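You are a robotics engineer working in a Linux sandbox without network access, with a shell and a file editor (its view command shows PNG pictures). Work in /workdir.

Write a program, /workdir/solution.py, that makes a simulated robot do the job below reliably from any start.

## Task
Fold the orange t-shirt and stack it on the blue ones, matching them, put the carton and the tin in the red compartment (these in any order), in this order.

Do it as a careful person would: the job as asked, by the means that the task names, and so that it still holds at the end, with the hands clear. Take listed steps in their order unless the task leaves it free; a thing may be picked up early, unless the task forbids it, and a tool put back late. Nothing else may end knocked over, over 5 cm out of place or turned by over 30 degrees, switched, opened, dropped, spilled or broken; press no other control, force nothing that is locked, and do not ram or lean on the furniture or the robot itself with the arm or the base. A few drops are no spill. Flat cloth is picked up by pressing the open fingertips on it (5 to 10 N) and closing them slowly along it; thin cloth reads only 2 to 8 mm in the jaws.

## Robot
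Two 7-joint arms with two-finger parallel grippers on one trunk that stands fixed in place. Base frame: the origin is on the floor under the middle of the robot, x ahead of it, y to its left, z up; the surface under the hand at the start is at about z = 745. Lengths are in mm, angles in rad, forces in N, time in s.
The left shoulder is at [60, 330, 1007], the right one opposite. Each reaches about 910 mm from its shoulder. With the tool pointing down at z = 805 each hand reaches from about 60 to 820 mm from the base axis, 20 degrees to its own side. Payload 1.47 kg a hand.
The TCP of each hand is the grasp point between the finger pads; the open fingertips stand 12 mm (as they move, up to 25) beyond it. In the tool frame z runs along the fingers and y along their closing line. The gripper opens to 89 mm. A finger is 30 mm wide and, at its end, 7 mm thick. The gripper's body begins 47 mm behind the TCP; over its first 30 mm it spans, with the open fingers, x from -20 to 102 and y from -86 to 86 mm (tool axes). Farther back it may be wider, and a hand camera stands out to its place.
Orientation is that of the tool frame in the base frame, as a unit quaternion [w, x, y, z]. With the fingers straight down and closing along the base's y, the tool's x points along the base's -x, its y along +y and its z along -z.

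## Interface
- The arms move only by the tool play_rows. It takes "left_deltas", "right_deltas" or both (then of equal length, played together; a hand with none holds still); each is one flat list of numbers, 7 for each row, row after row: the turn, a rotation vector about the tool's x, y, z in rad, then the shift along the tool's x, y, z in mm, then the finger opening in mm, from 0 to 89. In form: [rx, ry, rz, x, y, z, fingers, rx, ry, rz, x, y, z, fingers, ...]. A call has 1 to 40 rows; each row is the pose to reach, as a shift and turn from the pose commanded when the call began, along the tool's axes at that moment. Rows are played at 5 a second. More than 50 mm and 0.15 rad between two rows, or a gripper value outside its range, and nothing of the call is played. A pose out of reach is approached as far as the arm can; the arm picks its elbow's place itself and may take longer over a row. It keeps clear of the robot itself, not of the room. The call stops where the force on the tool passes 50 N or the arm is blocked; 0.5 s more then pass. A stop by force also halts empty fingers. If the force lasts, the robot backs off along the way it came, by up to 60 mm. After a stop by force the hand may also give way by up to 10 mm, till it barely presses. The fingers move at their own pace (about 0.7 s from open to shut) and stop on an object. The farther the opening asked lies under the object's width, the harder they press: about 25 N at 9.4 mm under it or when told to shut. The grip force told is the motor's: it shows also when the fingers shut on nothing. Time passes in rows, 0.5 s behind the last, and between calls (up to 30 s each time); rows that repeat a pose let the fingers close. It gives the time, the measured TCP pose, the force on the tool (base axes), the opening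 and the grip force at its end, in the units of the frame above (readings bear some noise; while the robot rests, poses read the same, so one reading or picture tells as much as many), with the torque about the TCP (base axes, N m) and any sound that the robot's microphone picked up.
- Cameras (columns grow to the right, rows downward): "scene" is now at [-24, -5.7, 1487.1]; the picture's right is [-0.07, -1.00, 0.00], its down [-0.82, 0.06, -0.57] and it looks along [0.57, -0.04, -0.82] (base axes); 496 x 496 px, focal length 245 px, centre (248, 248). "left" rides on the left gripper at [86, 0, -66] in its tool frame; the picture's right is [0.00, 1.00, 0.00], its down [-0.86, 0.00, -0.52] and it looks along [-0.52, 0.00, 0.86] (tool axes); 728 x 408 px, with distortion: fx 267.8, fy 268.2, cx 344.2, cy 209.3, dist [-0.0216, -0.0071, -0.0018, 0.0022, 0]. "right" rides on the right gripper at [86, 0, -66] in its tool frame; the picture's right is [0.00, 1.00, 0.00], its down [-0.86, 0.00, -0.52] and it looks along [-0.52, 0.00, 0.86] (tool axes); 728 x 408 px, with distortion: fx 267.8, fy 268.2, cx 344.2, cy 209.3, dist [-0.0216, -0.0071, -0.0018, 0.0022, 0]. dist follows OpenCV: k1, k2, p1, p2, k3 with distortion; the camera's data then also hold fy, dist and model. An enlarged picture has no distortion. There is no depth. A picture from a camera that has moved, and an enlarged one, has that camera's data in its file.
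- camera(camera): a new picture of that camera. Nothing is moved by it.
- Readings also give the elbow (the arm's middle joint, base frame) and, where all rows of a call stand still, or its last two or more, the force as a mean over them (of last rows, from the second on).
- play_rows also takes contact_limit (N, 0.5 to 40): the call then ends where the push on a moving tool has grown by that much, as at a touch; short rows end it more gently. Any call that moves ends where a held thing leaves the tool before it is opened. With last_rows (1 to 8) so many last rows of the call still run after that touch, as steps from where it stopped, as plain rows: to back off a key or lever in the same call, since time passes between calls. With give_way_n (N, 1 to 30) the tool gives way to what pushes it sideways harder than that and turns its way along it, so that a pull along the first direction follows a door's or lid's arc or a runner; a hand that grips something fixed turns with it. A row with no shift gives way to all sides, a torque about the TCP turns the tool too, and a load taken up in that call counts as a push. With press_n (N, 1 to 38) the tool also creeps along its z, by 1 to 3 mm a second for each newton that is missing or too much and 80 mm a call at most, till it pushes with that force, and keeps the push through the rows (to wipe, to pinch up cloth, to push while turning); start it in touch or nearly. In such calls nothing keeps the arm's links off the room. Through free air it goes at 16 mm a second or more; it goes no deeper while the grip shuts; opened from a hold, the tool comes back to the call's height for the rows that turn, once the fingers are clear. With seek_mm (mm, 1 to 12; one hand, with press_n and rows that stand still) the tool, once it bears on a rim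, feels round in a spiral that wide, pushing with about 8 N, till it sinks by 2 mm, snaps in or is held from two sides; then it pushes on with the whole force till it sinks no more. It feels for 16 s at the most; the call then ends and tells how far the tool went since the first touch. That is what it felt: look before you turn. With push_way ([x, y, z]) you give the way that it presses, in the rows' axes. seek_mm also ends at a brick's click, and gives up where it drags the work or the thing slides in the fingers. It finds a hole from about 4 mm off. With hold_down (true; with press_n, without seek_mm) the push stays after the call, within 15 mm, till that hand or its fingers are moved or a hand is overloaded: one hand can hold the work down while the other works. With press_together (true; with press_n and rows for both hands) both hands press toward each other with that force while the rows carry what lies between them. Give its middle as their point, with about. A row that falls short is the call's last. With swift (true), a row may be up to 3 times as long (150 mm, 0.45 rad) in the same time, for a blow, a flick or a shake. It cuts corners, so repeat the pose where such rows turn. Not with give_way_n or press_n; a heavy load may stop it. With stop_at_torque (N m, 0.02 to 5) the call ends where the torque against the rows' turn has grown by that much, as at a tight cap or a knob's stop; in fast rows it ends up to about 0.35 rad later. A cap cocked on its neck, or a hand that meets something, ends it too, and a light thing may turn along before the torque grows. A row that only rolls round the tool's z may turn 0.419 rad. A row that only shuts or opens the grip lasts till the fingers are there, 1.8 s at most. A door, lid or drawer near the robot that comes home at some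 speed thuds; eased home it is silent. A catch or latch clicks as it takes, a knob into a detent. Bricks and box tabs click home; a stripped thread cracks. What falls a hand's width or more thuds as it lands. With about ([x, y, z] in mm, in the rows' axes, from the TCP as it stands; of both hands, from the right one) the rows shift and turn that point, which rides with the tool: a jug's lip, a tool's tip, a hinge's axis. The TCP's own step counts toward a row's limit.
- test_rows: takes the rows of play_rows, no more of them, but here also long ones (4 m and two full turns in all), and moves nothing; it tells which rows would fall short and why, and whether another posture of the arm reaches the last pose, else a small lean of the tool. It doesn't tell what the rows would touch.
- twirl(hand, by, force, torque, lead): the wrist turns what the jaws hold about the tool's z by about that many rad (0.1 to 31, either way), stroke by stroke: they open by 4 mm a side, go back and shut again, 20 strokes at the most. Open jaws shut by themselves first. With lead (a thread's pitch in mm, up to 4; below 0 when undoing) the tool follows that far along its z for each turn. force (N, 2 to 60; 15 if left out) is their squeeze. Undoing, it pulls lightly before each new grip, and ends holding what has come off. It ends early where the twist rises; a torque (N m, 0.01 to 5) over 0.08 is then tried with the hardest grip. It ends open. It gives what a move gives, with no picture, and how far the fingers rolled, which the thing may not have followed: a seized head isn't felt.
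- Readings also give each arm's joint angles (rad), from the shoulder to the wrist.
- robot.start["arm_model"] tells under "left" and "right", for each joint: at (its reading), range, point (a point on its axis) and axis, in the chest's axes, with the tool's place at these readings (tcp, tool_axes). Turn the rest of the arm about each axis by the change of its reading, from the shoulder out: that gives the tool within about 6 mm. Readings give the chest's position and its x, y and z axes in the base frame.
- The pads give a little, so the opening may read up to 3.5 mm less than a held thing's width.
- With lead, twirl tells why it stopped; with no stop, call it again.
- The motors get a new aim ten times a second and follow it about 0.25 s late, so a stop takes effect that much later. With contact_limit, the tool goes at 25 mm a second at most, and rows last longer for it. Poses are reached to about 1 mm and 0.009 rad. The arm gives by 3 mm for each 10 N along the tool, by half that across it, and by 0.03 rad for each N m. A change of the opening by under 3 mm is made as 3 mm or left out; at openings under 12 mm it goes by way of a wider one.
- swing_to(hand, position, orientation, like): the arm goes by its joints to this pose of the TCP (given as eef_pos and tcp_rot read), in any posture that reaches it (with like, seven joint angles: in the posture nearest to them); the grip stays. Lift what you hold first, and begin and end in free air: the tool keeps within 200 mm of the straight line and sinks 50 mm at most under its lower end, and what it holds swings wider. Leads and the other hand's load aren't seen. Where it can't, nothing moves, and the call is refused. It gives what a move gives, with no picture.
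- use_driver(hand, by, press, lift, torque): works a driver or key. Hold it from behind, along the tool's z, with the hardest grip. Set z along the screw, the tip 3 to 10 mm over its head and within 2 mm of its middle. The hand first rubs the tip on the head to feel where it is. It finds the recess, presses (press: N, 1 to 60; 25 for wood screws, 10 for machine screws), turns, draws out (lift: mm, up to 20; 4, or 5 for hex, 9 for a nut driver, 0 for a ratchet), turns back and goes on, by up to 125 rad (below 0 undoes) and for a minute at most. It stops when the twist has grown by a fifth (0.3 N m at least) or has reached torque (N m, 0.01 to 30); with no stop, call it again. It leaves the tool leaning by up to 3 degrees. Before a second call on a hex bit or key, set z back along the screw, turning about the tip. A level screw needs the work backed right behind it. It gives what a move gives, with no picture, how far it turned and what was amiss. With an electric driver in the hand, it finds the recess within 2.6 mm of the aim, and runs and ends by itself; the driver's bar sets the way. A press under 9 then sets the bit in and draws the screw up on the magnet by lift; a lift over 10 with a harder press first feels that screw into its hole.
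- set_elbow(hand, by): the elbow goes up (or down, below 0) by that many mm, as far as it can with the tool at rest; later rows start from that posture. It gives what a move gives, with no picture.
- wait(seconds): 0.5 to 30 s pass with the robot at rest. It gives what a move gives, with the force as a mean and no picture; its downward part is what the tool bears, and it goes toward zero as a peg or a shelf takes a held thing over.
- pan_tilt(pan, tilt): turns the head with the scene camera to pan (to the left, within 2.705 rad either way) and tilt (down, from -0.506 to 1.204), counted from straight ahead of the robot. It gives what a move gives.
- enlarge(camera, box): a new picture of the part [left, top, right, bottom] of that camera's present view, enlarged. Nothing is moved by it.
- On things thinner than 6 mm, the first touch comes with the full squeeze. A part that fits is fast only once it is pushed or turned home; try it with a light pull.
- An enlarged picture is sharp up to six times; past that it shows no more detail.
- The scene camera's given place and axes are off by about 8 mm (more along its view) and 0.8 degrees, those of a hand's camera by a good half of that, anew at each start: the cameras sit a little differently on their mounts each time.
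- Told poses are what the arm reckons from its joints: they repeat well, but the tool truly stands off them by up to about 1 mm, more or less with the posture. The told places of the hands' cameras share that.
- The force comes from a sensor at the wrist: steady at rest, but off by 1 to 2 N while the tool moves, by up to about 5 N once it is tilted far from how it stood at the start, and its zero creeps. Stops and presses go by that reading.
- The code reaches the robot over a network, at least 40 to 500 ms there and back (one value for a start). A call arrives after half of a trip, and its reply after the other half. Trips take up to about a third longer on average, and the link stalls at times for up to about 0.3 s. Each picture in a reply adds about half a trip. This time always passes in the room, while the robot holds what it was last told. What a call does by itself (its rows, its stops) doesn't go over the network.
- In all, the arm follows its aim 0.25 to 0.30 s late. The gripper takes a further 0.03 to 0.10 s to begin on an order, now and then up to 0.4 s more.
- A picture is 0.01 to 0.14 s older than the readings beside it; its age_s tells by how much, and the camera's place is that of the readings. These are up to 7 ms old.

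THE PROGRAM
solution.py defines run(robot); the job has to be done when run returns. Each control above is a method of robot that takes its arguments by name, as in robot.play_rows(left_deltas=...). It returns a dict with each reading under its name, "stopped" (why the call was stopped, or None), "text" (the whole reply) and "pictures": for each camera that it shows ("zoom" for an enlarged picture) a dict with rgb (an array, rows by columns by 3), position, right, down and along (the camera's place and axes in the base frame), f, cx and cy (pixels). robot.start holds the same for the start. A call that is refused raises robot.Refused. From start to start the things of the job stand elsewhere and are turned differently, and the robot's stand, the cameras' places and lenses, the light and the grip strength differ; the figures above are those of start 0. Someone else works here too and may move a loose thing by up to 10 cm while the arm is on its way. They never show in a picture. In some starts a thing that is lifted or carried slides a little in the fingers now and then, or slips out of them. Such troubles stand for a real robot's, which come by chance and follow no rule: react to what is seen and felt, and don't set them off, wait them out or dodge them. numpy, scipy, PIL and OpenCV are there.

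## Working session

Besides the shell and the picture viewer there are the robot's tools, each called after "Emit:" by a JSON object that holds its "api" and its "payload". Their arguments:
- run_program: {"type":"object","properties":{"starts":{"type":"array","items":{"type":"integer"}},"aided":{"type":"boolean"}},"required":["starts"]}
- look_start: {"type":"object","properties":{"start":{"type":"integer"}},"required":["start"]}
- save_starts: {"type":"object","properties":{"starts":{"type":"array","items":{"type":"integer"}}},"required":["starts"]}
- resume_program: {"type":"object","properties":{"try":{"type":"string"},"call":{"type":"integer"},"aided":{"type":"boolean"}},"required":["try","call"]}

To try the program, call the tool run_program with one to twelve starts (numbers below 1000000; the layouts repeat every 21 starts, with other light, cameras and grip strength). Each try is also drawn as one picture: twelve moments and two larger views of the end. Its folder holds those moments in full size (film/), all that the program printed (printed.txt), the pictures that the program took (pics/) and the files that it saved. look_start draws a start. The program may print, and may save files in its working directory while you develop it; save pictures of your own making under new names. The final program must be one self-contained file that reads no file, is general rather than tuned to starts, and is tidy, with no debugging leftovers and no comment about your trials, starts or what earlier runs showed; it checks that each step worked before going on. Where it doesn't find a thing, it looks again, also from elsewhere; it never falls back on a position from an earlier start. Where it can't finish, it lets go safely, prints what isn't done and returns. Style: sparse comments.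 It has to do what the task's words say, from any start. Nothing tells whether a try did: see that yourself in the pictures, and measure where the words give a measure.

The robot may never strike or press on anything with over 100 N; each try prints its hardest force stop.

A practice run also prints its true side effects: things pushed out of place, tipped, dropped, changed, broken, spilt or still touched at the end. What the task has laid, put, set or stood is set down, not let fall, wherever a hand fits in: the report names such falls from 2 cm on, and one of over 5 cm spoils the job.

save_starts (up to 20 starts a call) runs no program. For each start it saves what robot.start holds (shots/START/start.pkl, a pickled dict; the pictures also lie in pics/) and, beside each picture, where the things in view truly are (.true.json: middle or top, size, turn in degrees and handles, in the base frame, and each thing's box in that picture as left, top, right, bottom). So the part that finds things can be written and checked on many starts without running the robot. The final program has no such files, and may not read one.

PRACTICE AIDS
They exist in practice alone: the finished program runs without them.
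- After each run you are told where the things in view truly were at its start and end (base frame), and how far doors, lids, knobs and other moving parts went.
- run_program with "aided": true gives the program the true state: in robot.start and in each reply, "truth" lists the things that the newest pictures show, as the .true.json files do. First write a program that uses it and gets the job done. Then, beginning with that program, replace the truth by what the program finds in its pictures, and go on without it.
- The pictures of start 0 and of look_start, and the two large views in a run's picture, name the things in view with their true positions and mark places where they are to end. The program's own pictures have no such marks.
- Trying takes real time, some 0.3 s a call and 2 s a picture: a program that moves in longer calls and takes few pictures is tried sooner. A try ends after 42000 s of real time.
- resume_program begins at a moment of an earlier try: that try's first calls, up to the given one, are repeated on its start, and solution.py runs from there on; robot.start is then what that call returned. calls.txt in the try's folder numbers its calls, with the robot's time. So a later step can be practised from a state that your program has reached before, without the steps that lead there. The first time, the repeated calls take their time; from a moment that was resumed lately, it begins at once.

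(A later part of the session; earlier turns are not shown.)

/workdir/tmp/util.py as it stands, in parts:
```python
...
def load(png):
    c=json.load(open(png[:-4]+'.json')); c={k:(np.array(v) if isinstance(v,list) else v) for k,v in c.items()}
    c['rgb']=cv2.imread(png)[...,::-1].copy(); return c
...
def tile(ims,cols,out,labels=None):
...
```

Emit:
{"api": "run_program", "payload": {"starts": [0,1,2,3,4,5,6,7,8,9,10,11], "aided": true}}

```text
start 0: the program ran to its end; ended at 177 s after 73 calls; force stops 0; side effects: none; picture: runs/008_start0/film.png
truly, at the start (base frame, mm): orange t-shirt middle [657.0, 272.0, 777.0], its own corners (two of the hem, then the upper outer ends) [[578.0, 278.0, 746.0], [651.0, 276.0, 746.0], [693.0, 167.0, 746.0], [613.0, 356.0, 746.0]], the middle of its top edge [737.0, 238.0, 750.0], 21% lying open; carton middle [389.0, 164.0, 757.0], turned 0.0 degrees; red compartment top [561.0, -519.0, 750.0], turned -86.0 degrees; tin middle [281.0, 200.0, 758.0], turned -113.0 degrees
truly, at the end (base frame, mm): orange t-shirt middle [408.0, -513.0, 813.0], its own corners (two of the hem, then the upper outer ends) [[474.0, -594.0, 802.0], [507.0, -499.0, 805.0], [428.0, -541.0, 815.0], [474.0, -486.0, 801.0]], the middle of its top edge [459.0, -409.0, 772.0], 23% lying open; carton middle [389.0, 164.0, 757.0], turned 0.0 degrees; red compartment top [561.0, -519.0, 750.0], turned -86.0 degrees; tin middle [281.0, 200.0, 758.0], turned -113.0 degrees

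start 1: the program ran to its end; ended at 187 s after 73 calls; force stops 0; side effects: none; picture: runs/008_start1/film.png
truly, at the start (base frame, mm): orange t-shirt middle [584.0, 223.0, 777.0], its own corners (two of the hem, then the upper outer ends) [[510.0, 195.0, 746.0], [577.0, 224.0, 746.0], [660.0, 142.0, 746.0], [509.0, 280.0, 746.0]], the middle of its top edge [671.0, 226.0, 750.0], 21% lying open; carton middle [408.0, 127.0, 757.0], turned 75.0 degrees; red compartment top [576.0, -590.0, 750.0], turned -96.0 degrees; tin middle [277.0, 171.0, 758.0], turned -82.0 degrees
truly, at the end (base frame, mm): orange t-shirt middle [383.0, -587.0, 813.0], its own corners (two of the hem, then the upper outer ends) [[326.0, -528.0, 827.0], [317.0, -523.0, 809.0], [322.0, -619.0, 820.0], [491.0, -605.0, 816.0]], the middle of its top edge [499.0, -607.0, 816.0], 20% lying open; carton middle [408.0, 127.0, 757.0], turned 75.0 degrees; red compartment top [576.0, -590.0, 750.0], turned -96.0 degrees; tin middle [277.0, 171.0, 758.0], turned -82.0 degrees

start 2: the program ran to its end; ended at 188 s after 72 calls; force stops 0; side effects: none; picture: runs/008_start2/film.png
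truly, at the start (base frame, mm): orange t-shirt middle [735.0, 321.0, 777.0], its own corners (two of the hem, then the upper outer ends) [[658.0, 304.0, 746.0], [728.0, 323.0, 746.0], [800.0, 231.0, 746.0], [669.0, 388.0, 746.0]], the middle of its top edge [822.0, 311.0, 750.0], 21% lying open; carton middle [470.0, 251.0, 757.0], turned -170.0 degrees; red compartment top [607.0, -425.0, 750.0], turned -90.0 degrees; tin middle [384.0, 328.0, 758.0], turned -70.0 degrees
truly, at the end (base frame, mm): orange t-shirt middle [413.0, -439.0, 808.0], its own corners (two of the hem, then the upper outer ends) [[513.0, -543.0, 784.0], [482.0, -326.0, 770.0], [381.0, -465.0, 811.0], [462.0, -426.0, 820.0]], the middle of its top edge [521.0, -380.0, 793.0], 27% lying open; carton middle [470.0, 251.0, 757.0], turned -170.0 degrees; red compartment top [607.0, -425.0, 750.0], turned -90.0 degrees; tin middle [384.0, 328.0, 758.0], turned -70.0 degrees

start 3: the program ran to its end; ended at 188 s after 72 calls; force stops 0; side effects: none; picture: runs/008_start3/film.png
truly, at the start (base frame, mm): orange t-shirt middle [693.0, 149.0, 777.0], its own corners (two of the hem, then the upper outer ends) [[618.0, 124.0, 746.0], [686.0, 151.0, 746.0], [767.0, 67.0, 746.0], [620.0, 209.0, 746.0]], the middle of its top edge [780.0, 150.0, 750.0], 20% lying open; carton middle [381.0, 123.0, 757.0], turned -125.0 degrees; red compartment top [566.0, -589.0, 750.0], turned -94.0 degrees; tin middle [294.0, 145.0, 758.0], turned -98.0 degrees
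truly, at the end (base frame, mm): orange t-shirt middle [357.0, -583.0, 813.0], its own corners (two of the hem, then the upper outer ends) [[298.0, -541.0, 812.0], [341.0, -527.0, 836.0], [355.0, -685.0, 784.0], [421.0, -552.0, 797.0]], the middle of its top edge [463.0, -552.0, 793.0], 21% lying open; carton middle [381.0, 123.0, 757.0], turned -125.0 degrees; red compartment top [566.0, -589.0, 750.0], turned -94.0 degrees; tin middle [294.0, 145.0, 758.0], turned -98.0 degrees

start 4: the program ran to its end; ended at 207 s after 73 calls; force stops 0; side effects: none; picture: runs/008_start4/film.png
truly, at the start (base frame, mm): orange t-shirt middle [694.0, 264.0, 777.0], its own corners (two of the hem, then the upper outer ends) [[615.0, 260.0, 746.0], [687.0, 268.0, 746.0], [743.0, 165.0, 746.0], [639.0, 342.0, 746.0]], the middle of its top edge [778.0, 241.0, 750.0], 21% lying open; carton middle [505.0, 174.0, 757.0], turned 158.0 degrees; red compartment top [670.0, -536.0, 750.0], turned -92.0 degrees; tin middle [373.0, 223.0, 758.0], turned -80.0 degrees
truly, at the end (base frame, mm): orange t-shirt middle [482.0, -543.0, 810.0], its own corners (two of the hem, then the upper outer ends) [[598.0, -614.0, 824.0], [627.0, -474.0, 767.0], [423.0, -547.0, 810.0], [488.0, -521.0, 816.0]], the middle of its top edge [553.0, -516.0, 793.0], 24% lying open; carton middle [505.0, 174.0, 757.0], turned 158.0 degrees; red compartment top [670.0, -536.0, 750.0], turned -92.0 degrees; tin middle [373.0, 223.0, 758.0], turned -80.0 degrees

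start 5: the program ran to its end; ended at 176 s after 73 calls; force stops 0; side effects: none; picture: runs/008_start5/film.png
truly, at the start (base frame, mm): orange t-shirt middle [663.0, 222.0, 777.0], its own corners (two of the hem, then the upper outer ends) [[588.0, 248.0, 746.0], [658.0, 227.0, 746.0], [671.0, 111.0, 746.0], [642.0, 314.0, 746.0]], the middle of its top edge [732.0, 169.0, 750.0], 20% lying open; carton middle [435.0, 224.0, 757.0], turned 93.0 degrees; red compartment top [571.0, -489.0, 750.0], turned -92.0 degrees; tin middle [283.0, 269.0, 758.0], turned -94.0 degrees
truly, at the end (base frame, mm): orange t-shirt middle [388.0, -179.0, 765.0], its own corners (two of the hem, then the upper outer ends) [[440.0, -172.0, 794.0], [465.0, -196.0, 796.0], [361.0, -116.0, 767.0], [423.0, -195.0, 756.0]], the middle of its top edge [422.0, -288.0, 759.0], 19% lying open; carton middle [435.0, 224.0, 757.0], turned 93.0 degrees; red compartment top [571.0, -489.0, 750.0], turned -92.0 degrees; tin middle [283.0, 269.0, 758.0], turned -94.0 degrees

start 6: the program ran to its end; ended at 172 s after 72 calls; force stops 0; side effects: none; picture: runs/008_start6/film.png
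truly, at the start (base frame, mm): orange t-shirt middle [653.0, 277.0, 777.0], its own corners (two of the hem, then the upper outer ends) [[577.0, 300.0, 746.0], [648.0, 282.0, 746.0], [666.0, 167.0, 746.0], [627.0, 368.0, 746.0]], the middle of its top edge [724.0, 227.0, 750.0], 20% lying open; carton middle [432.0, 264.0, 757.0], turned -21.0 degrees; red compartment top [571.0, -477.0, 750.0], turned -91.0 degrees; tin middle [334.0, 256.0, 758.0], turned -97.0 degrees
truly, at the end (base frame, mm): orange t-shirt middle [389.0, -190.0, 767.0], its own corners (two of the hem, then the upper outer ends) [[426.0, -141.0, 775.0], [470.0, -219.0, 758.0], [349.0, -146.0, 767.0], [395.0, -212.0, 760.0]], the middle of its top edge [411.0, -278.0, 747.0], 16% lying open; carton middle [432.0, 264.0, 757.0], turned -21.0 degrees; red compartment top [571.0, -477.0, 750.0], turned -91.0 degrees; tin middle [334.0, 256.0, 758.0], turned -97.0 degrees

start 7: the program ran to its end; ended at 177 s after 72 calls; force stops 0; side effects: none; picture: runs/008_start7/film.png
truly, at the start (base frame, mm): orange t-shirt middle [723.0, 288.0, 777.0], its own corners (two of the hem, then the upper outer ends) [[644.0, 277.0, 746.0], [716.0, 290.0, 746.0], [780.0, 193.0, 746.0], [663.0, 360.0, 746.0]], the middle of its top edge [809.0, 271.0, 750.0], 20% lying open; carton middle [486.0, 326.0, 757.0], turned -70.0 degrees; red compartment top [611.0, -451.0, 750.0], turned -99.0 degrees; tin middle [377.0, 308.0, 758.0], turned -98.0 degrees
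truly, at the end (base frame, mm): orange t-shirt middle [418.0, -428.0, 807.0], its own corners (two of the hem, then the upper outer ends) [[549.0, -473.0, 804.0], [530.0, -326.0, 752.0], [366.0, -442.0, 803.0], [444.0, -390.0, 802.0]], the middle of its top edge [504.0, -412.0, 797.0], 27% lying open; carton middle [486.0, 326.0, 757.0], turned -70.0 degrees; red compartment top [611.0, -451.0, 750.0], turned -99.0 degrees; tin middle [377.0, 308.0, 758.0], turned -98.0 degrees

start 8: the program ran to its end; ended at 184 s after 73 calls; force stops 0; side effects: none; picture: runs/008_start8/film.png
truly, at the start (base frame, mm): orange t-shirt middle [703.0, 184.0, 777.0], its own corners (two of the hem, then the upper outer ends) [[624.0, 172.0, 746.0], [696.0, 187.0, 746.0], [761.0, 90.0, 746.0], [641.0, 256.0, 746.0]], the middle of its top edge [789.0, 169.0, 750.0], 21% lying open; carton middle [437.0, 217.0, 757.0], turned 93.0 degrees; red compartment top [634.0, -534.0, 750.0], turned -91.0 degrees; tin middle [358.0, 211.0, 758.0], turned -62.0 degrees
truly, at the end (base frame, mm): orange t-shirt middle [433.0, -551.0, 812.0], its own corners (two of the hem, then the upper outer ends) [[522.0, -635.0, 825.0], [467.0, -473.0, 793.0], [425.0, -596.0, 811.0], [457.0, -553.0, 823.0]], the middle of its top edge [522.0, -540.0, 793.0], 21% lying open; carton middle [437.0, 217.0, 757.0], turned 93.0 degrees; red compartment top [634.0, -534.0, 750.0], turned -91.0 degrees; tin middle [358.0, 211.0, 758.0], turned -62.0 degrees

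start 9: the program ran to its end; ended at 169 s after 73 calls; force stops 0; side effects: none; picture: runs/008_start9/film.png
truly, at the start (base frame, mm): orange t-shirt middle [698.0, 376.0, 777.0], its own corners (two of the hem, then the upper outer ends) [[627.0, 340.0, 746.0], [690.0, 376.0, 746.0], [783.0, 306.0, 746.0], [616.0, 424.0, 746.0]], the middle of its top edge [784.0, 390.0, 750.0], 20% lying open; carton middle [442.0, 365.0, 757.0], turned -70.0 degrees; red compartment top [628.0, -432.0, 750.0], turned -91.0 degrees; tin middle [312.0, 289.0, 758.0], turned -107.0 degrees; folded blue t-shirt middle [448.0, -429.0, 781.0], turned -91.0 degrees
truly, at the end (base frame, mm): orange t-shirt middle [447.0, -441.0, 811.0], its own corners (two of the hem, then the upper outer ends) [[547.0, -437.0, 824.0], [549.0, -352.0, 792.0], [410.0, -454.0, 805.0], [517.0, -439.0, 809.0]], the middle of its top edge [542.0, -426.0, 795.0], 24% lying open; carton middle [442.0, 365.0, 757.0], turned -70.0 degrees; red compartment top [628.0, -432.0, 750.0], turned -91.0 degrees; tin middle [312.0, 289.0, 758.0], turned -107.0 degrees

start 10: the program ran to its end; ended at 186 s after 72 calls; force stops 0; side effects: none; picture: runs/008_start10/film.png
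truly, at the start (base frame, mm): orange t-shirt middle [668.0, 290.0, 777.0], its own corners (two of the hem, then the upper outer ends) [[592.0, 314.0, 746.0], [663.0, 295.0, 746.0], [679.0, 180.0, 746.0], [644.0, 381.0, 746.0]], the middle of its top edge [739.0, 239.0, 750.0], 21% lying open; carton middle [408.0, 244.0, 757.0], turned -95.0 degrees; red compartment top [557.0, -475.0, 750.0], turned -90.0 degrees; tin middle [325.0, 260.0, 758.0], turned -56.0 degrees
truly, at the end (base frame, mm): orange t-shirt middle [363.0, -474.0, 813.0], its own corners (two of the hem, then the upper outer ends) [[460.0, -546.0, 804.0], [459.0, -410.0, 793.0], [351.0, -528.0, 817.0], [433.0, -452.0, 825.0]], the middle of its top edge [440.0, -423.0, 821.0], 22% lying open; carton middle [408.0, 244.0, 757.0], turned -95.0 degrees; red compartment top [556.0, -475.0, 750.0], turned -90.0 degrees; tin middle [325.0, 260.0, 758.0], turned -56.0 degrees

start 11: the program ran to its end; ended at 169 s after 72 calls; force stops 0; side effects: none; picture: runs/008_start11/film.png
truly, at the start (base frame, mm): orange t-shirt middle [627.0, 411.0, 777.0], its own corners (two of the hem, then the upper outer ends) [[551.0, 431.0, 746.0], [622.0, 417.0, 746.0], [645.0, 302.0, 746.0], [599.0, 501.0, 746.0]], the middle of its top edge [701.0, 364.0, 750.0], 20% lying open; carton middle [382.0, 340.0, 757.0], turned 6.0 degrees; red compartment top [574.0, -364.0, 750.0], turned -86.0 degrees; tin middle [294.0, 352.0, 758.0], turned -58.0 degrees
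truly, at the end (base frame, mm): orange t-shirt middle [401.0, -384.0, 814.0], its own corners (two of the hem, then the upper outer ends) [[415.0, -280.0, 777.0], [507.0, -319.0, 802.0], [391.0, -419.0, 858.0], [326.0, -401.0, 821.0]], the middle of its top edge [442.0, -301.0, 812.0], 23% lying open; carton middle [382.0, 340.0, 757.0], turned 6.0 degrees; red compartment top [572.0, -366.0, 750.0], turned -85.0 degrees; tin middle [294.0, 352.0, 758.0], turned -58.0 degrees
```

```bash
cd /workdir; ls runs/008_start0 runs/008_start0/pics | head -60; cat runs/008_start0/notes.txt | cut -c1-230
```

```text
runs/008_start0:
calls.txt
film
film.png
log.pkl
notes.txt
pics
printed.txt
solution.py

runs/008_start0/pics:
000_left.json
000_left.png
000_right.json
000_right.png
000_scene.json
000_scene.png
002_zoom.json
002_zoom.png
004_zoom.json
004_zoom.png
010_zoom.json
010_zoom.png
011_zoom.json
011_zoom.png
022_zoom.json
022_zoom.png
033_zoom.json
033_zoom.png
040_zoom.json
040_zoom.png
049_zoom.json
049_zoom.png
051_zoom.json
051_zoom.png
054_zoom.json
054_zoom.png
059_zoom.json
059_zoom.png
071_zoom.json
071_zoom.png
081_zoom.json
081_zoom.png
088_scene.json
088_scene.png
094_zoom.json
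094_zoom.png
096_zoom.json
096_zoom.png
variant 0 36 0.15
cal t 2.2 real 5 ('l', [380, -44, 820], [0.3, 0.1, 0.3], 0.0) ('r', [380, -264, 820], [-0.2, -0.3, 0.1], 0.0)  
       [[578, 278, 746], [651, 276, 746], [693, 167, 746], [613, 356, 746]] [737, 238, 750] 0.21
cal t 4.9 real 11 ('l', [638, -42, 894], [0.1, -0.1, 0.1], 0.0) ('r', [640, -263, 895], [0.1, -0.3, 0.1], 0.0)  
       [[578, 278, 746], [651, 276, 746], [693, 167, 746], [613, 356, 746]] [737, 238, 750] 0.21
swing t 11.9 real 25 ('l', [540, 560, 1010], [0.0, -0.2, 0.4], 40.0) ('r', [480, -323, 1000], [0.0, -0.4, 0.0], 40.0)  
       [[578, 278, 746], [651, 276, 746], [693, 167, 746], [613, 356, 746]] [737, 238, 750] 0.21
   j [-0.435, 0.187, -0.012, 1.688, -0.002, 1.265, -0.449] [-0.45, 0.19, 0.0, 1.69, 0.0, 1.27, -0.45]
swing t 15.8 real 32 ('l', [540, 560, 1010], [0.1, -0.3, 0.3], 40.0) ('r', [539, -561, 1010], [-0.1, -0.3, -0.1], 40.0)  
       [[578, 278, 746], [651, 276, 746], [693, 167, 746], [613, 356, 746]] [737, 238, 750] 0.21
   j [-0.452, 0.19, 0.005, 1.684, -0.002, 1.272, -0.449] [-0.45, 0.19, 0.0, 1.69, 0.0, 1.27, -0.45]
LOOK heap t 15.8 real 33 ('l', [540, 560, 1010], [0.1, -0.3, 0.3], 40.0) ('r', [539, -561, 1010], [-0.1, -0.3, -0.1], 40.0)  
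       [[578, 278, 746], [651, 276, 746], [693, 167, 746], [613, 356, 746]] [737, 238, 750] 0.21
swing t 18.5 real 39 ('l', [686, 189, 940], [0.0, -0.2, 0.2], 40.0) ('r', [540, -560, 1010], [-0.2, -0.1, -0.1], 40.0)  
       [[578, 278, 746], [651, 276, 746], [693, 167, 746], [613, 356, 746]] [737, 238, 750] 0.21
   j [0.208, 0.634, 0.021, 1.232, -0.014, 1.278, -1.011] [0.22, 0.63, 0.0, 1.23, 0.0, 1.28, -1.02]
near t 21.0 real 81 ('l', [686, 188, 782], [0.2, 0.1, 0.2], 36.0) ('r', [540, -560, 1010], [0.0, -0.1, 0.3], 40.0)  
       [[578, 278, 746], [651, 275, 746], [693, 167, 746], [613, 356, 746]] [738, 237, 750] 0.21
closed t 24.4 real 185 ('l', [688, 188, 773], [0.5, 0.2, 6.7], 4.4) ('r', [540, -560, 1010], [0.0, -0.2, 0.0], 40.0)  
       [[578, 278, 747], [652, 272, 746], [694, 170, 753], [613, 356, 746]] [739, 237, 750] 0.2
drag t 28.4 real 331 ('l', [507, -269, 785], [0.2, -0.2, 0.0], 4.0) ('r', [540, -560, 1010], [0.1, -0.2, 0.2], 40.0)  
       [[516, 48, 747], [558, -84, 746], [515, -290, 769], [654, 105, 748]] [637, -152, 747] 0.39
let go t 31.7 real 393 ('l', [500, -257, 930], [0.0, -0.1, -0.3], 36.0) ('r', [540, -560, 1010], [0.0, -0.2, 0.4], 40.0)  
       [[516, 48, 747], [558, -84, 746], [514, -300, 759], [654, 105, 748]] [637, -152, 747] 0.4
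swing t 34.9 real 404 ('l', [540, 560, 1010], [0.1, -0.3, 0.2], 36.0) ('r', [540, -560, 1010], [0.1, -0.1, 0.2], 40.0)  
       [[516, 48, 747], [558, -84, 746], [514, -300, 759], [654, 105, 748]] [637, -152, 747] 0.4
   j [-0.452, 0.188, 0.007, 1.684, -0.002, 1.269, -1.689] [-0.45, 0.19, 0.0, 1.69, 0.0, 1.27, -1.69]
swing t 35.7 real 407 ('l', [540, 560, 1010], [0.1, -0.5, 0.2], 36.0) ('r', [540, -560, 1010], [0.1, 0.1, 0.2], 40.0)  
       [[516, 48, 747], [558, -84, 746], [514, -300, 759], [654, 105, 748]] [637, -152, 747] 0.4
   j [-0.452, 0.192, 0.005, 1.681, -0.002, 1.274, -0.449] [-0.45, 0.19, 0.0, 1.69, 0.0, 1.27, -0.45]
LOOK dragged t 35.7 real 410 ('l', [540, 560, 1010], [0.1, -0.5, 0.2], 36.0) ('r', [540, -560, 1010], [0.1, 0.1, 0.2], 40.0)  
       [[516, 48, 747], [558, -84, 746], [514, -300, 759], [654, 105, 748]] [637, -152, 747] 0.4
swing t 39.3 real 426 ('l', [541, 560, 1010], [0.1, -0.3, 0.1], 36.0) ('r', [518, -278, 940], [0.1, -0.2, 0.2], 40.0)  
       [[516, 48, 747], [558, -84, 746], [514, -300, 759], [654, 105, 748]] [637, -152, 747] 0.4
   j [-0.058, 0.002, 0.173, 2.119, -0.002, 1.025, 1.861] [0.11, -0.0, 0.0, 2.12, 0.0, 1.02, 1.86]
swing t 43.7 real 440 ('l', [644, 86, 940], [-0.1, -0.1, 0.2], 36.0) ('r', [518, -278, 940], [0.1, -0.2, 0.3], 40.0)  
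       [[516, 48, 747], [558, -84, 746], [514, -300, 759], [654, 105, 748]] [637, -152, 747] 0.4
   j [0.431, 0.597, -0.051, 1.292, 0.026, 1.255, 1.473] [0.4, 0.59, 0.0, 1.3, 0.0, 1.25, 1.49]
near t 45.4 real 464 ('l', [644, 86, 780], [0.2, -0.4, -0.1], 36.0) ('r', [517, -278, 780], [0.0, -0.1, 0.6], 36.0)  
       [[516, 48, 747], [558, -84, 746], [511, -300, 757], [654, 105, 748]] [637, -152, 747] 0.4
closed t 48.4 real 602 ('l', [646, 85, 772], [-0.4, 0.6, 6.8], 3.6) ('r', [518, -278, 774], [-1.0, 0.8, 6.5], 5.6)  
       [[516, 48, 747], [558, -84, 746], [515, -301, 757], [658, 105, 751]] [639, -150, 747] 0.37
lift t 51.6 real 758 ('l', [517, 134, 1156], [0.2, -0.3, -0.1], 3.6) ('r', [678, -214, 1154], [-0.3, 0.4, 0.1], 5.6)  
       [[536, 43, 808], [657, -219, 870], [693, -235, 1140], [509, 155, 1135]] [661, -42, 1062] 0.23
stretch t 54.9 real 907 ('l', [499, 171, 1157], [1.3, -2.9, -0.3], 3.6) ('r', [696, -250, 1155], [-1.3, 2.5, 0.1], 5.6)  stopped in row 13 (left hand): the force on the tool changed by as much as was asked; the commanded pose now 
       [[547, 43, 833], [681, -218, 878], [711, -271, 1140], [490, 193, 1135]] [602, -44, 1061] 0.14
half 192.51912133080205 227.54325327924022
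shake t 57.2 real 997 ('l', [510, 168, 1159], [0.6, -1.6, -0.2], 3.6) ('r', [700, -244, 1160], [-0.6, 1.2, -0.3], 5.6)  
       [[548, 40, 830], [686, -224, 879], [716, -264, 1146], [501, 190, 1137]] [621, -37, 1057] 0.14
lay t 61.0 real 1147 ('l', [260, 46, 783], [0.7, -1.7, 0.3], 3.6) ('r', [458, -366, 785], [-1.1, 1.7, 0.5], 5.2)  
       [[557, 33, 747], [649, -249, 748], [469, -388, 767], [252, 67, 761]] [422, -137, 767] 0.63
let go t 64.1 real 1199 ('l', [260, 46, 934], [0.0, -0.3, 0.3], 35.6) ('r', [457, -365, 935], [-0.1, 0.2, 0.7], 35.2)  
       [[555, 32, 749], [656, -250, 748], [467, -388, 761], [257, 35, 759]] [430, -147, 768] 0.67
swing t 68.7 real 1216 ('l', [540, 560, 1010], [0.0, 0.0, 0.1], 35.6) ('r', [457, -365, 935], [-0.1, -0.1, 0.5], 35.2)  
       [[555, 32, 749], [656, -250, 748], [467, -388, 761], [257, 35, 759]] [430, -147, 768] 0.67
   j [-0.398, 0.188, -0.056, 1.688, 0.016, 1.267, -0.454] [-0.45, 0.19, 0.0, 1.69, 0.0, 1.27, -0.45]
swing t 71.1 real 1223 ('l', [540, 560, 1010], [0.1, -0.1, 0.1], 35.6) ('r', [540, -559, 1010], [-0.1, -0.1, 0.4], 35.2)  
       [[555, 32, 749], [656, -250, 748], [467, -388, 761], [257, 35, 759]] [430, -147, 768] 0.67
   j [-0.424, 0.187, -0.024, 1.689, 0.005, 1.265, 0.672] [-0.45, 0.19, 0.0, 1.69, 0.0, 1.27, 0.67]
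LOOK laid t 71.1 real 1224 ('l', [540, 560, 1010], [0.1, -0.1, 0.1], 35.6) ('r', [540, -559, 1010], [-0.1, -0.1, 0.4], 35.2)  
       [[555, 32, 749], [656, -250, 748], [467, -388, 761], [257, 35, 759]] [430, -147, 768] 0.67
side length 298.0151002885592
swing t 74.0 real 1233 ('l', [543, 22, 940], [-0.2, -0.3, 0.1], 35.6) ('r', [540, -559, 1010], [0.2, 0.0, -0.1], 35.2)  
       [[555, 32, 749], [656, -250, 748], [467, -388, 761], [257, 35, 759]] [430, -147, 768] 0.67
   j [0.552, 0.367, 0.017, 1.641, -0.007, 1.134, 0.565] [0.57, 0.37, 0.0, 1.64, 0.0, 1.13, 0.56]
swing t 77.3 real 1242 ('l', [543, 21, 940], [0.0, -0.1, 0.1], 35.6) ('r', [264, 27, 940], [-0.2, 0.0, 0.3], 35.2)  
       [[555, 32, 749], [656, -250, 748], [467, -388, 761], [257, 35, 759]] [430, -147, 768] 0.67
   j [1.009, -0.164, 0.042, 2.3, 0.005, 1.005, 1.058] [1.05, -0.16, 0.0, 2.3, 0.0, 1.01, 1.06]
near t 79.7 real 1276 ('l', [543, 20, 780], [0.0, -0.2, 0.1], 35.6) ('r', [263, 26, 780], [-0.1, -0.1, 0.3], 35.2)  
       [[555, 31, 747], [656, -250, 748], [467, -388, 761], [258, 34, 759]] [430, -147, 768] 0.67
closed t 82.6 real 1357 ('l', [544, 18, 772], [-1.0, -0.8, 7.3], 4.0) ('r', [264, 28, 773], [-0.1, -1.8, 8.4], 3.2)  
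       [[555, 18, 753], [655, -243, 754], [466, -383, 753], [255, 29, 761]] [427, -140, 767] 0.66
lift t 88.0 real 1515 ('l', [635, -16, 1225], [-0.1, -0.3, -0.6], 4.0) ('r', [558, -295, 1231], [0.0, -0.1, -0.2], 3.2)  
       [[647, -11, 1208], [711, -5, 930], [609, -174, 758], [555, -304, 1219]] [618, -316, 967] 0.16
lay t 92.6 real 1635 ('l', [308, 33, 786], [0.2, -0.5, 0.4], 4.0) ('r', [224, -242, 788], [0.3, -0.2, 0.4], 3.2) ["rightrow 17 (row 17: the arm would meet the robot's body; short by 3.0 mm and 0.0 rad)"] 
       [[312, 42, 766], [588, 81, 757], [592, -186, 752], [221, -251, 777]] [452, -331, 750] 0.87
fold1 t 95.8 real 1732 ('l', [358, 32, 781], [0.0, 0.1, 0.8], 4.0) ('r', [460, -242, 781], [0.3, 0.0, 1.5], 3.2)  
       [[359, 42, 762], [588, 81, 757], [592, -186, 752], [456, -251, 770]] [459, -338, 747] 0.72
let go t 98.6 real 1790 ('l', [368, 33, 935], [-0.3, -0.1, 0.3], 39.6) ('r', [471, -242, 935], [0.1, 0.1, 0.0], 40.0)  
       [[357, 46, 758], [588, 81, 757], [592, -186, 752], [468, -233, 778]] [459, -338, 747] 0.73
swing t 100.8 real 1794 ('l', [540, 560, 1011], [-0.2, 0.0, -0.1], 40.0) ('r', [471, -242, 935], [0.1, 0.4, 0.4], 40.0)  
       [[357, 46, 758], [588, 81, 757], [592, -186, 752], [468, -233, 778]] [459, -338, 747] 0.73
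   j [-0.422, 0.185, -0.031, 1.689, 0.009, 1.265, 0.799] [-0.45, 0.19, 0.0, 1.69, 0.0, 1.27, 0.81]
swing t 104.2 real 1801 ('l', [540, 560, 1010], [0.0, -0.1, 0.2], 40.0) ('r', [540, -560, 1010], [-0.2, -0.3, 0.6], 40.0)  
       [[357, 46, 758], [588, 81, 757], [592, -186, 752], [468, -233, 778]] [459, -338, 747] 0.73
   j [-0.433, 0.188, -0.016, 1.684, 0.002, 1.271, -1.705] [-0.45, 0.19, 0.0, 1.69, 0.0, 1.27, -1.7]
LOOK fold1 t 104.2 real 1802 ('l', [540, 560, 1010], [0.0, -0.1, 0.2], 40.0) ('r', [540, -560, 1010], [-0.2, -0.3, 0.6], 40.0)  
       [[357, 46, 758], [588, 81, 757], [592, -186, 752], [468, -233, 778]] [459, -338, 747] 0.73
far side 267.02996086581743 73.096607880976
swing t 107.1 real 1808 ('l', [573, 74, 940], [0.0, -0.1, 0.1], 40.0) ('r', [540, -560, 1010], [-0.2, 0.2, 0.4], 40.0)  
       [[357, 46, 758], [588, 81, 757], [592, -186, 752], [468, -233, 778]] [459, -338, 747] 0.73
   j [0.463, 0.368, 0.0, 1.639, -0.003, 1.134, 1.74] [0.46, 0.37, 0.0, 1.64, 0.0, 1.13, 1.74]
swing t 112.2 real 1818 ('l', [573, 74, 940], [0.0, 0.0, 0.1], 40.0) ('r', [586, -178, 940], [-0.1, 0.1, 0.3], 40.0)  
       [[357, 46, 758], [588, 81, 757], [592, -186, 752], [468, -233, 778]] [459, -338, 747] 0.73
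   j [0.311, 0.283, -0.033, 1.761, 0.01, 1.101, 2.136] [0.28, 0.28, 0.0, 1.76, 0.0, 1.1, 2.15]
near t 114.7 real 1847 ('l', [573, 73, 777], [0.0, -0.1, 0.5], 36.0) ('r', [586, -178, 777], [-0.1, -0.1, 1.0], 36.0)  
       [[357, 46, 758], [592, 77, 753], [592, -186, 751], [468, -233, 778]] [459, -338, 747] 0.72
closed t 116.9 real 1910 ('l', [558, 77, 772], [0.0, 1.1, 7.7], 3.6) ('r', [572, -173, 774], [1.9, -0.7, 6.7], 5.6)  
       [[359, 49, 758], [561, 83, 754], [571, -185, 745], [470, -231, 777]] [460, -338, 747] 0.68
fold2 t 120.3 real 2032 ('l', [508, 92, 782], [-0.2, -0.6, 0.2], 3.6) ('r', [344, -103, 783], [0.8, 0.3, 2.4], 5.6)  
       [[356, 50, 758], [513, 97, 764], [350, -115, 753], [390, -204, 753]] [372, -299, 758] 0.36
let go t 123.6 real 2082 ('l', [499, 96, 930], [0.1, -0.2, 0.0], 39.6) ('r', [335, -100, 932], [-0.3, -0.2, 0.3], 39.6)  
       [[357, 50, 757], [509, 100, 765], [361, -117, 758], [391, -204, 754]] [373, -300, 757] 0.37
swing t 126.3 real 2087 ('l', [541, 559, 1010], [-0.1, -0.1, 0.0], 39.6) ('r', [335, -100, 932], [0.0, 0.1, 0.4], 39.6)  
       [[357, 50, 757], [509, 100, 765], [361, -117, 758], [391, -204, 754]] [373, -300, 757] 0.37
   j [-0.417, 0.187, -0.03, 1.689, 0.009, 1.265, 0.829] [-0.45, 0.19, 0.0, 1.69, 0.0, 1.27, 0.83]
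swing t 128.6 real 2093 ('l', [541, 558, 1010], [0.0, -0.3, 0.1], 39.6) ('r', [540, -560, 1010], [0.0, 0.4, 0.6], 39.6)  
       [[357, 50, 757], [509, 100, 765], [361, -117, 758], [391, -204, 754]] [373, -300, 757] 0.37
   j [-0.414, 0.187, -0.037, 1.688, 0.005, 1.265, 1.417] [-0.45, 0.19, 0.0, 1.69, 0.0, 1.27, 1.42]
LOOK fold2 t 128.6 real 2094 ('l', [541, 558, 1010], [0.0, -0.3, 0.1], 39.6) ('r', [540, -560, 1010], [0.0, 0.4, 0.6], 39.6)  
       [[357, 50, 757], [509, 100, 765], [361, -117, 758], [391, -204, 754]] [373, -300, 757] 0.37
length 379.7696670351649
swing t 131.8 real 2103 ('l', [540, 559, 1010], [-0.1, -0.2, 0.0], 39.6) ('r', [432, 61, 940], [-0.1, 0.0, 0.5], 39.6)  
       [[357, 50, 757], [509, 100, 765], [361, -117, 758], [391, -204, 754]] [373, -300, 757] 0.37
   j [0.785, 0.251, 0.03, 1.803, -0.01, 1.086, 0.983] [0.81, 0.25, 0.0, 1.8, 0.0, 1.09, 0.97]
near t 133.4 real 2123 ('l', [540, 559, 1010], [0.2, -0.1, 0.1], 39.6) ('r', [431, 61, 780], [0.0, -0.3, 0.5], 35.6)  
       [[357, 50, 757], [508, 101, 765], [361, -117, 758], [391, -204, 754]] [373, -300, 757] 0.37
closed t 135.7 real 2205 ('l', [540, 559, 1010], [0.2, -0.2, 0.2], 39.6) ('r', [430, 45, 772], [0.1, 1.8, 6.1], 3.6)  
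       [[359, 53, 757], [482, 107, 760], [361, -115, 758], [391, -204, 754]] [373, -299, 758] 0.36
half t 140.6 real 2338 ('l', [540, 559, 1010], [0.0, -0.2, 0.0], 39.6) ('r', [376, -282, 792], [0.2, 0.3, 0.7], 3.6)  
       [[279, -223, 754], [422, -249, 814], [358, -141, 775], [391, -206, 754]] [365, -306, 760] 0.2
let go t 143.0 real 2398 ('l', [540, 559, 1010], [0.1, -0.3, 0.1], 39.6) ('r', [375, -292, 932], [-0.2, -0.2, 0.1], 39.6)  
       [[278, -223, 754], [438, -250, 812], [358, -137, 772], [391, -206, 754]] [365, -305, 759] 0.2
swing t 144.7 real 2402 ('l', [540, 560, 1010], [0.1, -0.3, 0.2], 39.6) ('r', [376, -292, 933], [0.1, -0.1, 0.2], 39.6)  
       [[278, -223, 754], [438, -250, 812], [358, -137, 772], [391, -206, 754]] [365, -305, 759] 0.2
   j [-0.419, 0.188, -0.031, 1.688, 0.009, 1.265, 0.826] [-0.45, 0.19, 0.0, 1.69, 0.0, 1.27, 0.83]
swing t 146.8 real 2408 ('l', [540, 560, 1010], [0.3, -0.3, 0.1], 39.6) ('r', [540, -560, 1010], [0.0, -0.1, 0.7], 39.6)  
       [[278, -223, 754], [438, -250, 812], [358, -137, 772], [391, -206, 754]] [365, -305, 759] 0.2
   j [-0.421, 0.185, -0.03, 1.691, 0.007, 1.262, -0.291] [-0.45, 0.19, 0.0, 1.69, 0.0, 1.27, -0.29]
LOOK half t 146.8 real 2409 ('l', [540, 560, 1010], [0.3, -0.3, 0.1], 39.6) ('r', [540, -560, 1010], [0.0, -0.1, 0.7], 39.6)  
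       [[278, -223, 754], [438, -250, 812], [358, -137, 772], [391, -206, 754]] [365, -305, 759] 0.2
inset 12
swing t 149.7 real 2414 ('l', [540, 560, 1010], [0.0, -0.2, 0.1], 39.6) ('r', [401, -130, 940], [0.2, 0.1, 0.4], 39.6)  
       [[278, -223, 754], [438, -250, 812], [358, -137, 772], [391, -206, 754]] [365, -305, 759] 0.2
   j [0.531, -0.215, 0.0, 2.347, 0.0, 1.011, 0.689] [0.53, -0.22, 0.0, 2.35, 0.0, 1.01, 0.69]
near t 152.2 real 2459 ('l', [540, 560, 1010], [0.2, -0.2, 0.1], 39.6) ('r', [400, -130, 788], [0.2, -0.5, 1.2], 43.6)  
       [[275, -220, 751], [437, -247, 812], [358, -133, 763], [391, -206, 753]] [365, -305, 759] 0.2
closed t 158.8 real 2716 ('l', [540, 560, 1010], [0.1, -0.3, 0.0], 39.6) ('r', [401, -128, 779], [-0.6, -0.1, 7.1], 5.2)  
       [[276, -203, 751], [440, -227, 810], [358, -127, 756], [390, -204, 753]] [366, -304, 760] 0.2
yaw -3.2977439965814628 -1.498479237520392
carry t 164.5 real 2865 ('l', [540, 560, 1010], [0.2, -0.2, 0.0], 39.6) ('r', [516, -523, 1068], [0.0, -0.1, -0.3], 4.4)  
       [[564, -557, 865], [602, -494, 817], [496, -546, 905], [491, -495, 829]] [505, -417, 829] 0.13
onto t 167.9 real 2957 ('l', [540, 560, 1010], [0.0, -0.3, 0.1], 39.6) ('r', [282, -539, 833], [0.1, 0.0, 0.6], 4.4)  
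       [[472, -589, 804], [504, -500, 808], [426, -541, 815], [473, -486, 802]] [458, -409, 773] 0.23
let go t 170.0 real 3016 ('l', [540, 560, 1010], [0.1, -0.2, 0.1], 39.6) ('r', [254, -541, 933], [0.0, 0.1, 0.6], 44.4)  
       [[474, -594, 802], [507, -499, 805], [428, -541, 815], [474, -486, 801]] [459, -409, 772] 0.23
swing t 172.7 real 3021 ('l', [540, 560, 1010], [0.3, -0.3, -0.1], 39.6) ('r', [411, -529, 1059], [0.1, -0.4, 0.6], 44.4)  
       [[474, -594, 802], [507, -499, 805], [428, -541, 815], [474, -486, 801]] [459, -409, 772] 0.23
   j [-0.515, -0.253, 0.0, 2.039, -0.002, 1.36, -0.511] [-0.52, -0.25, 0.0, 2.04, 0.0, 1.36, -0.52]
swing t 176.4 real 3032 ('l', [540, 560, 1010], [0.3, -0.2, 0.0], 39.6) ('r', [520, -103, 1000], [0.1, 0.0, 0.6], 88.8)  
       [[474, -594, 802], [507, -499, 805], [428, -541, 815], [474, -486, 801]] [459, -409, 772] 0.23
   j [0.438, 0.122, 0.019, 1.799, -0.002, 1.218, 0.457] [0.46, 0.12, 0.0, 1.8, 0.0, 1.22, 0.46]
```

```bash
cd /workdir/tmp; cat > tags.py <<'E'
import sys,pickle,glob,numpy as np,cv2
from util import *
def pics(run):
    L=pickle.load(open(run+'/log.pkl','rb')); out={}
    for t,r in L:
        for k,p in (r.get('pictures') or {}).items():
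            if t and k in('zoom','scene') and len(r['pictures'])==1:
                p=dict(p); 
                for a in('position','right','down','along'): p[a]=np.array(p[a])
                out.setdefault(t,[]).append(p)
    return out
if __name__=='__main__':
    pre=sys.argv[1]; tag=sys.argv[2]; starts=sys.argv[3].split(','); cols=int(sys.argv[4]); sc=float(sys.argv[5]) if len(sys.argv)>5 else 1
    ims=[];lab=[]
    for s in starts:
        P=pics(f'../runs/{pre}_start{s}')
        for t in tag.split(','):
            if t in P:
                im=P[t][-1]['rgb']; ims.append(cv2.resize(im,None,fx=sc,fy=sc,interpolation=cv2.INTER_AREA)); lab.append(f'{s} {t}')
    tile(ims,cols,'o.png',lab)
E
python tags.py 008 dragged,hang,laid,hang2,held,f1held,fold1,fold2,half,hang3,top,end 0 4 0.9; cp o.png o1.png;  python tags.py 008 laid 0,1,2,3,4,5,6,7,8,9,10,11 4 0.9; cp o.png o2.png; python tags.py 008 held 0,1,2,3,4,5,6,7,8,9,10,11 4 0.9; cp o.png o3.png
```

```text
(no output)
```

View /workdir/tmp/o1.png

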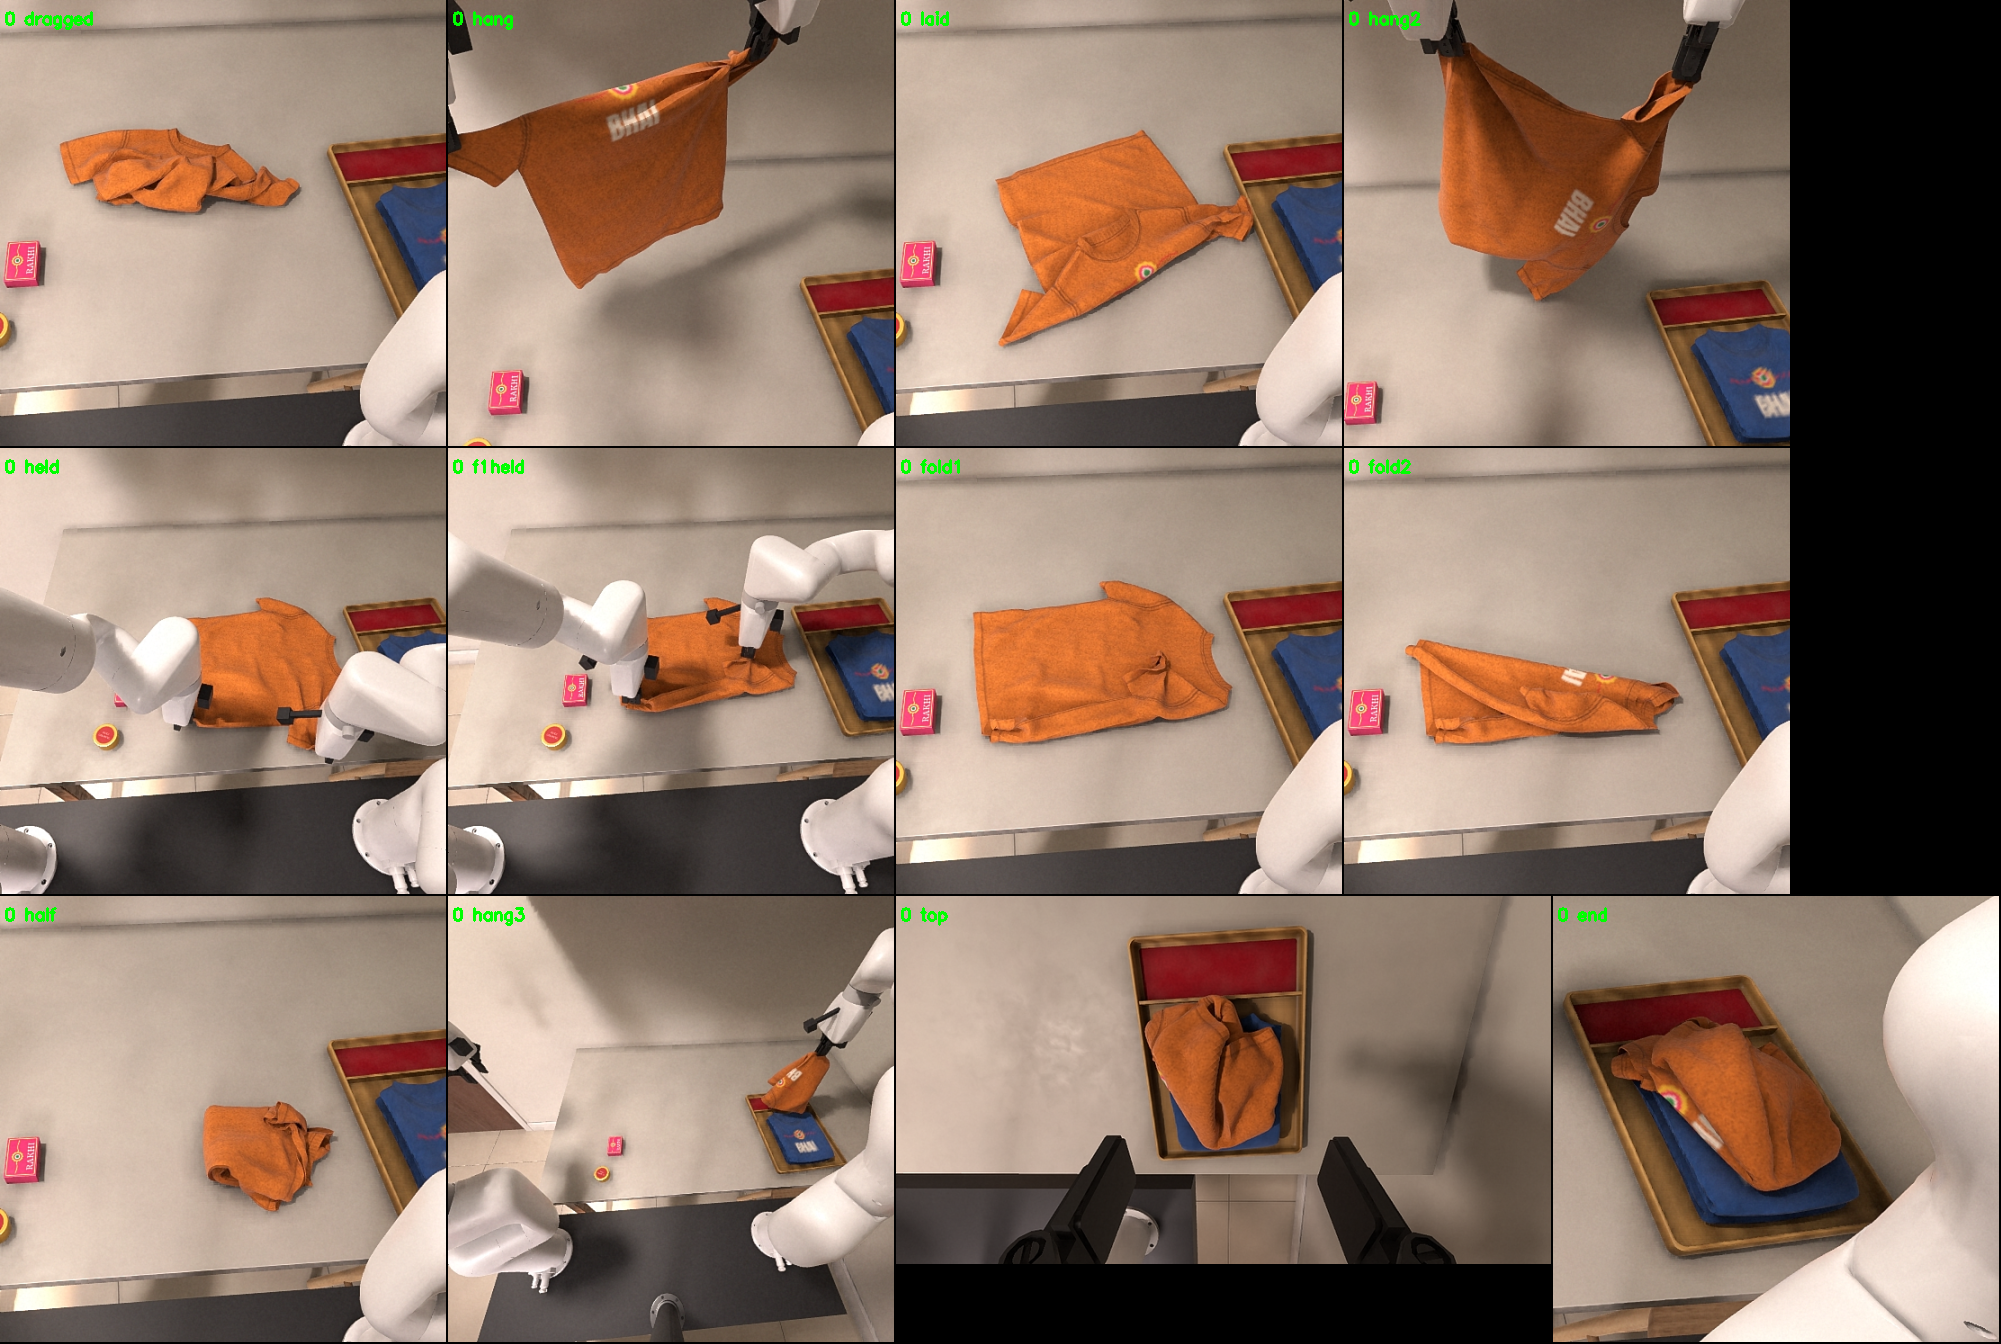

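```bash
cd /workdir/tmp; python tags.py 008 fold1 0,1,2,3,4,5,6,7,8,9,10,11 4 0.9; cp o.png o3.png; python tags.py 008 fold2 0,1,2,3,4,5,6,7,8,9,10,11 4 0.9; cp o.png o4.png; python tags.py 008 hang2 0,1,2,3,4,5,6,7,8,9,10,11 4 0.9; cp o.png o5.png
```

```text
(no output)
```

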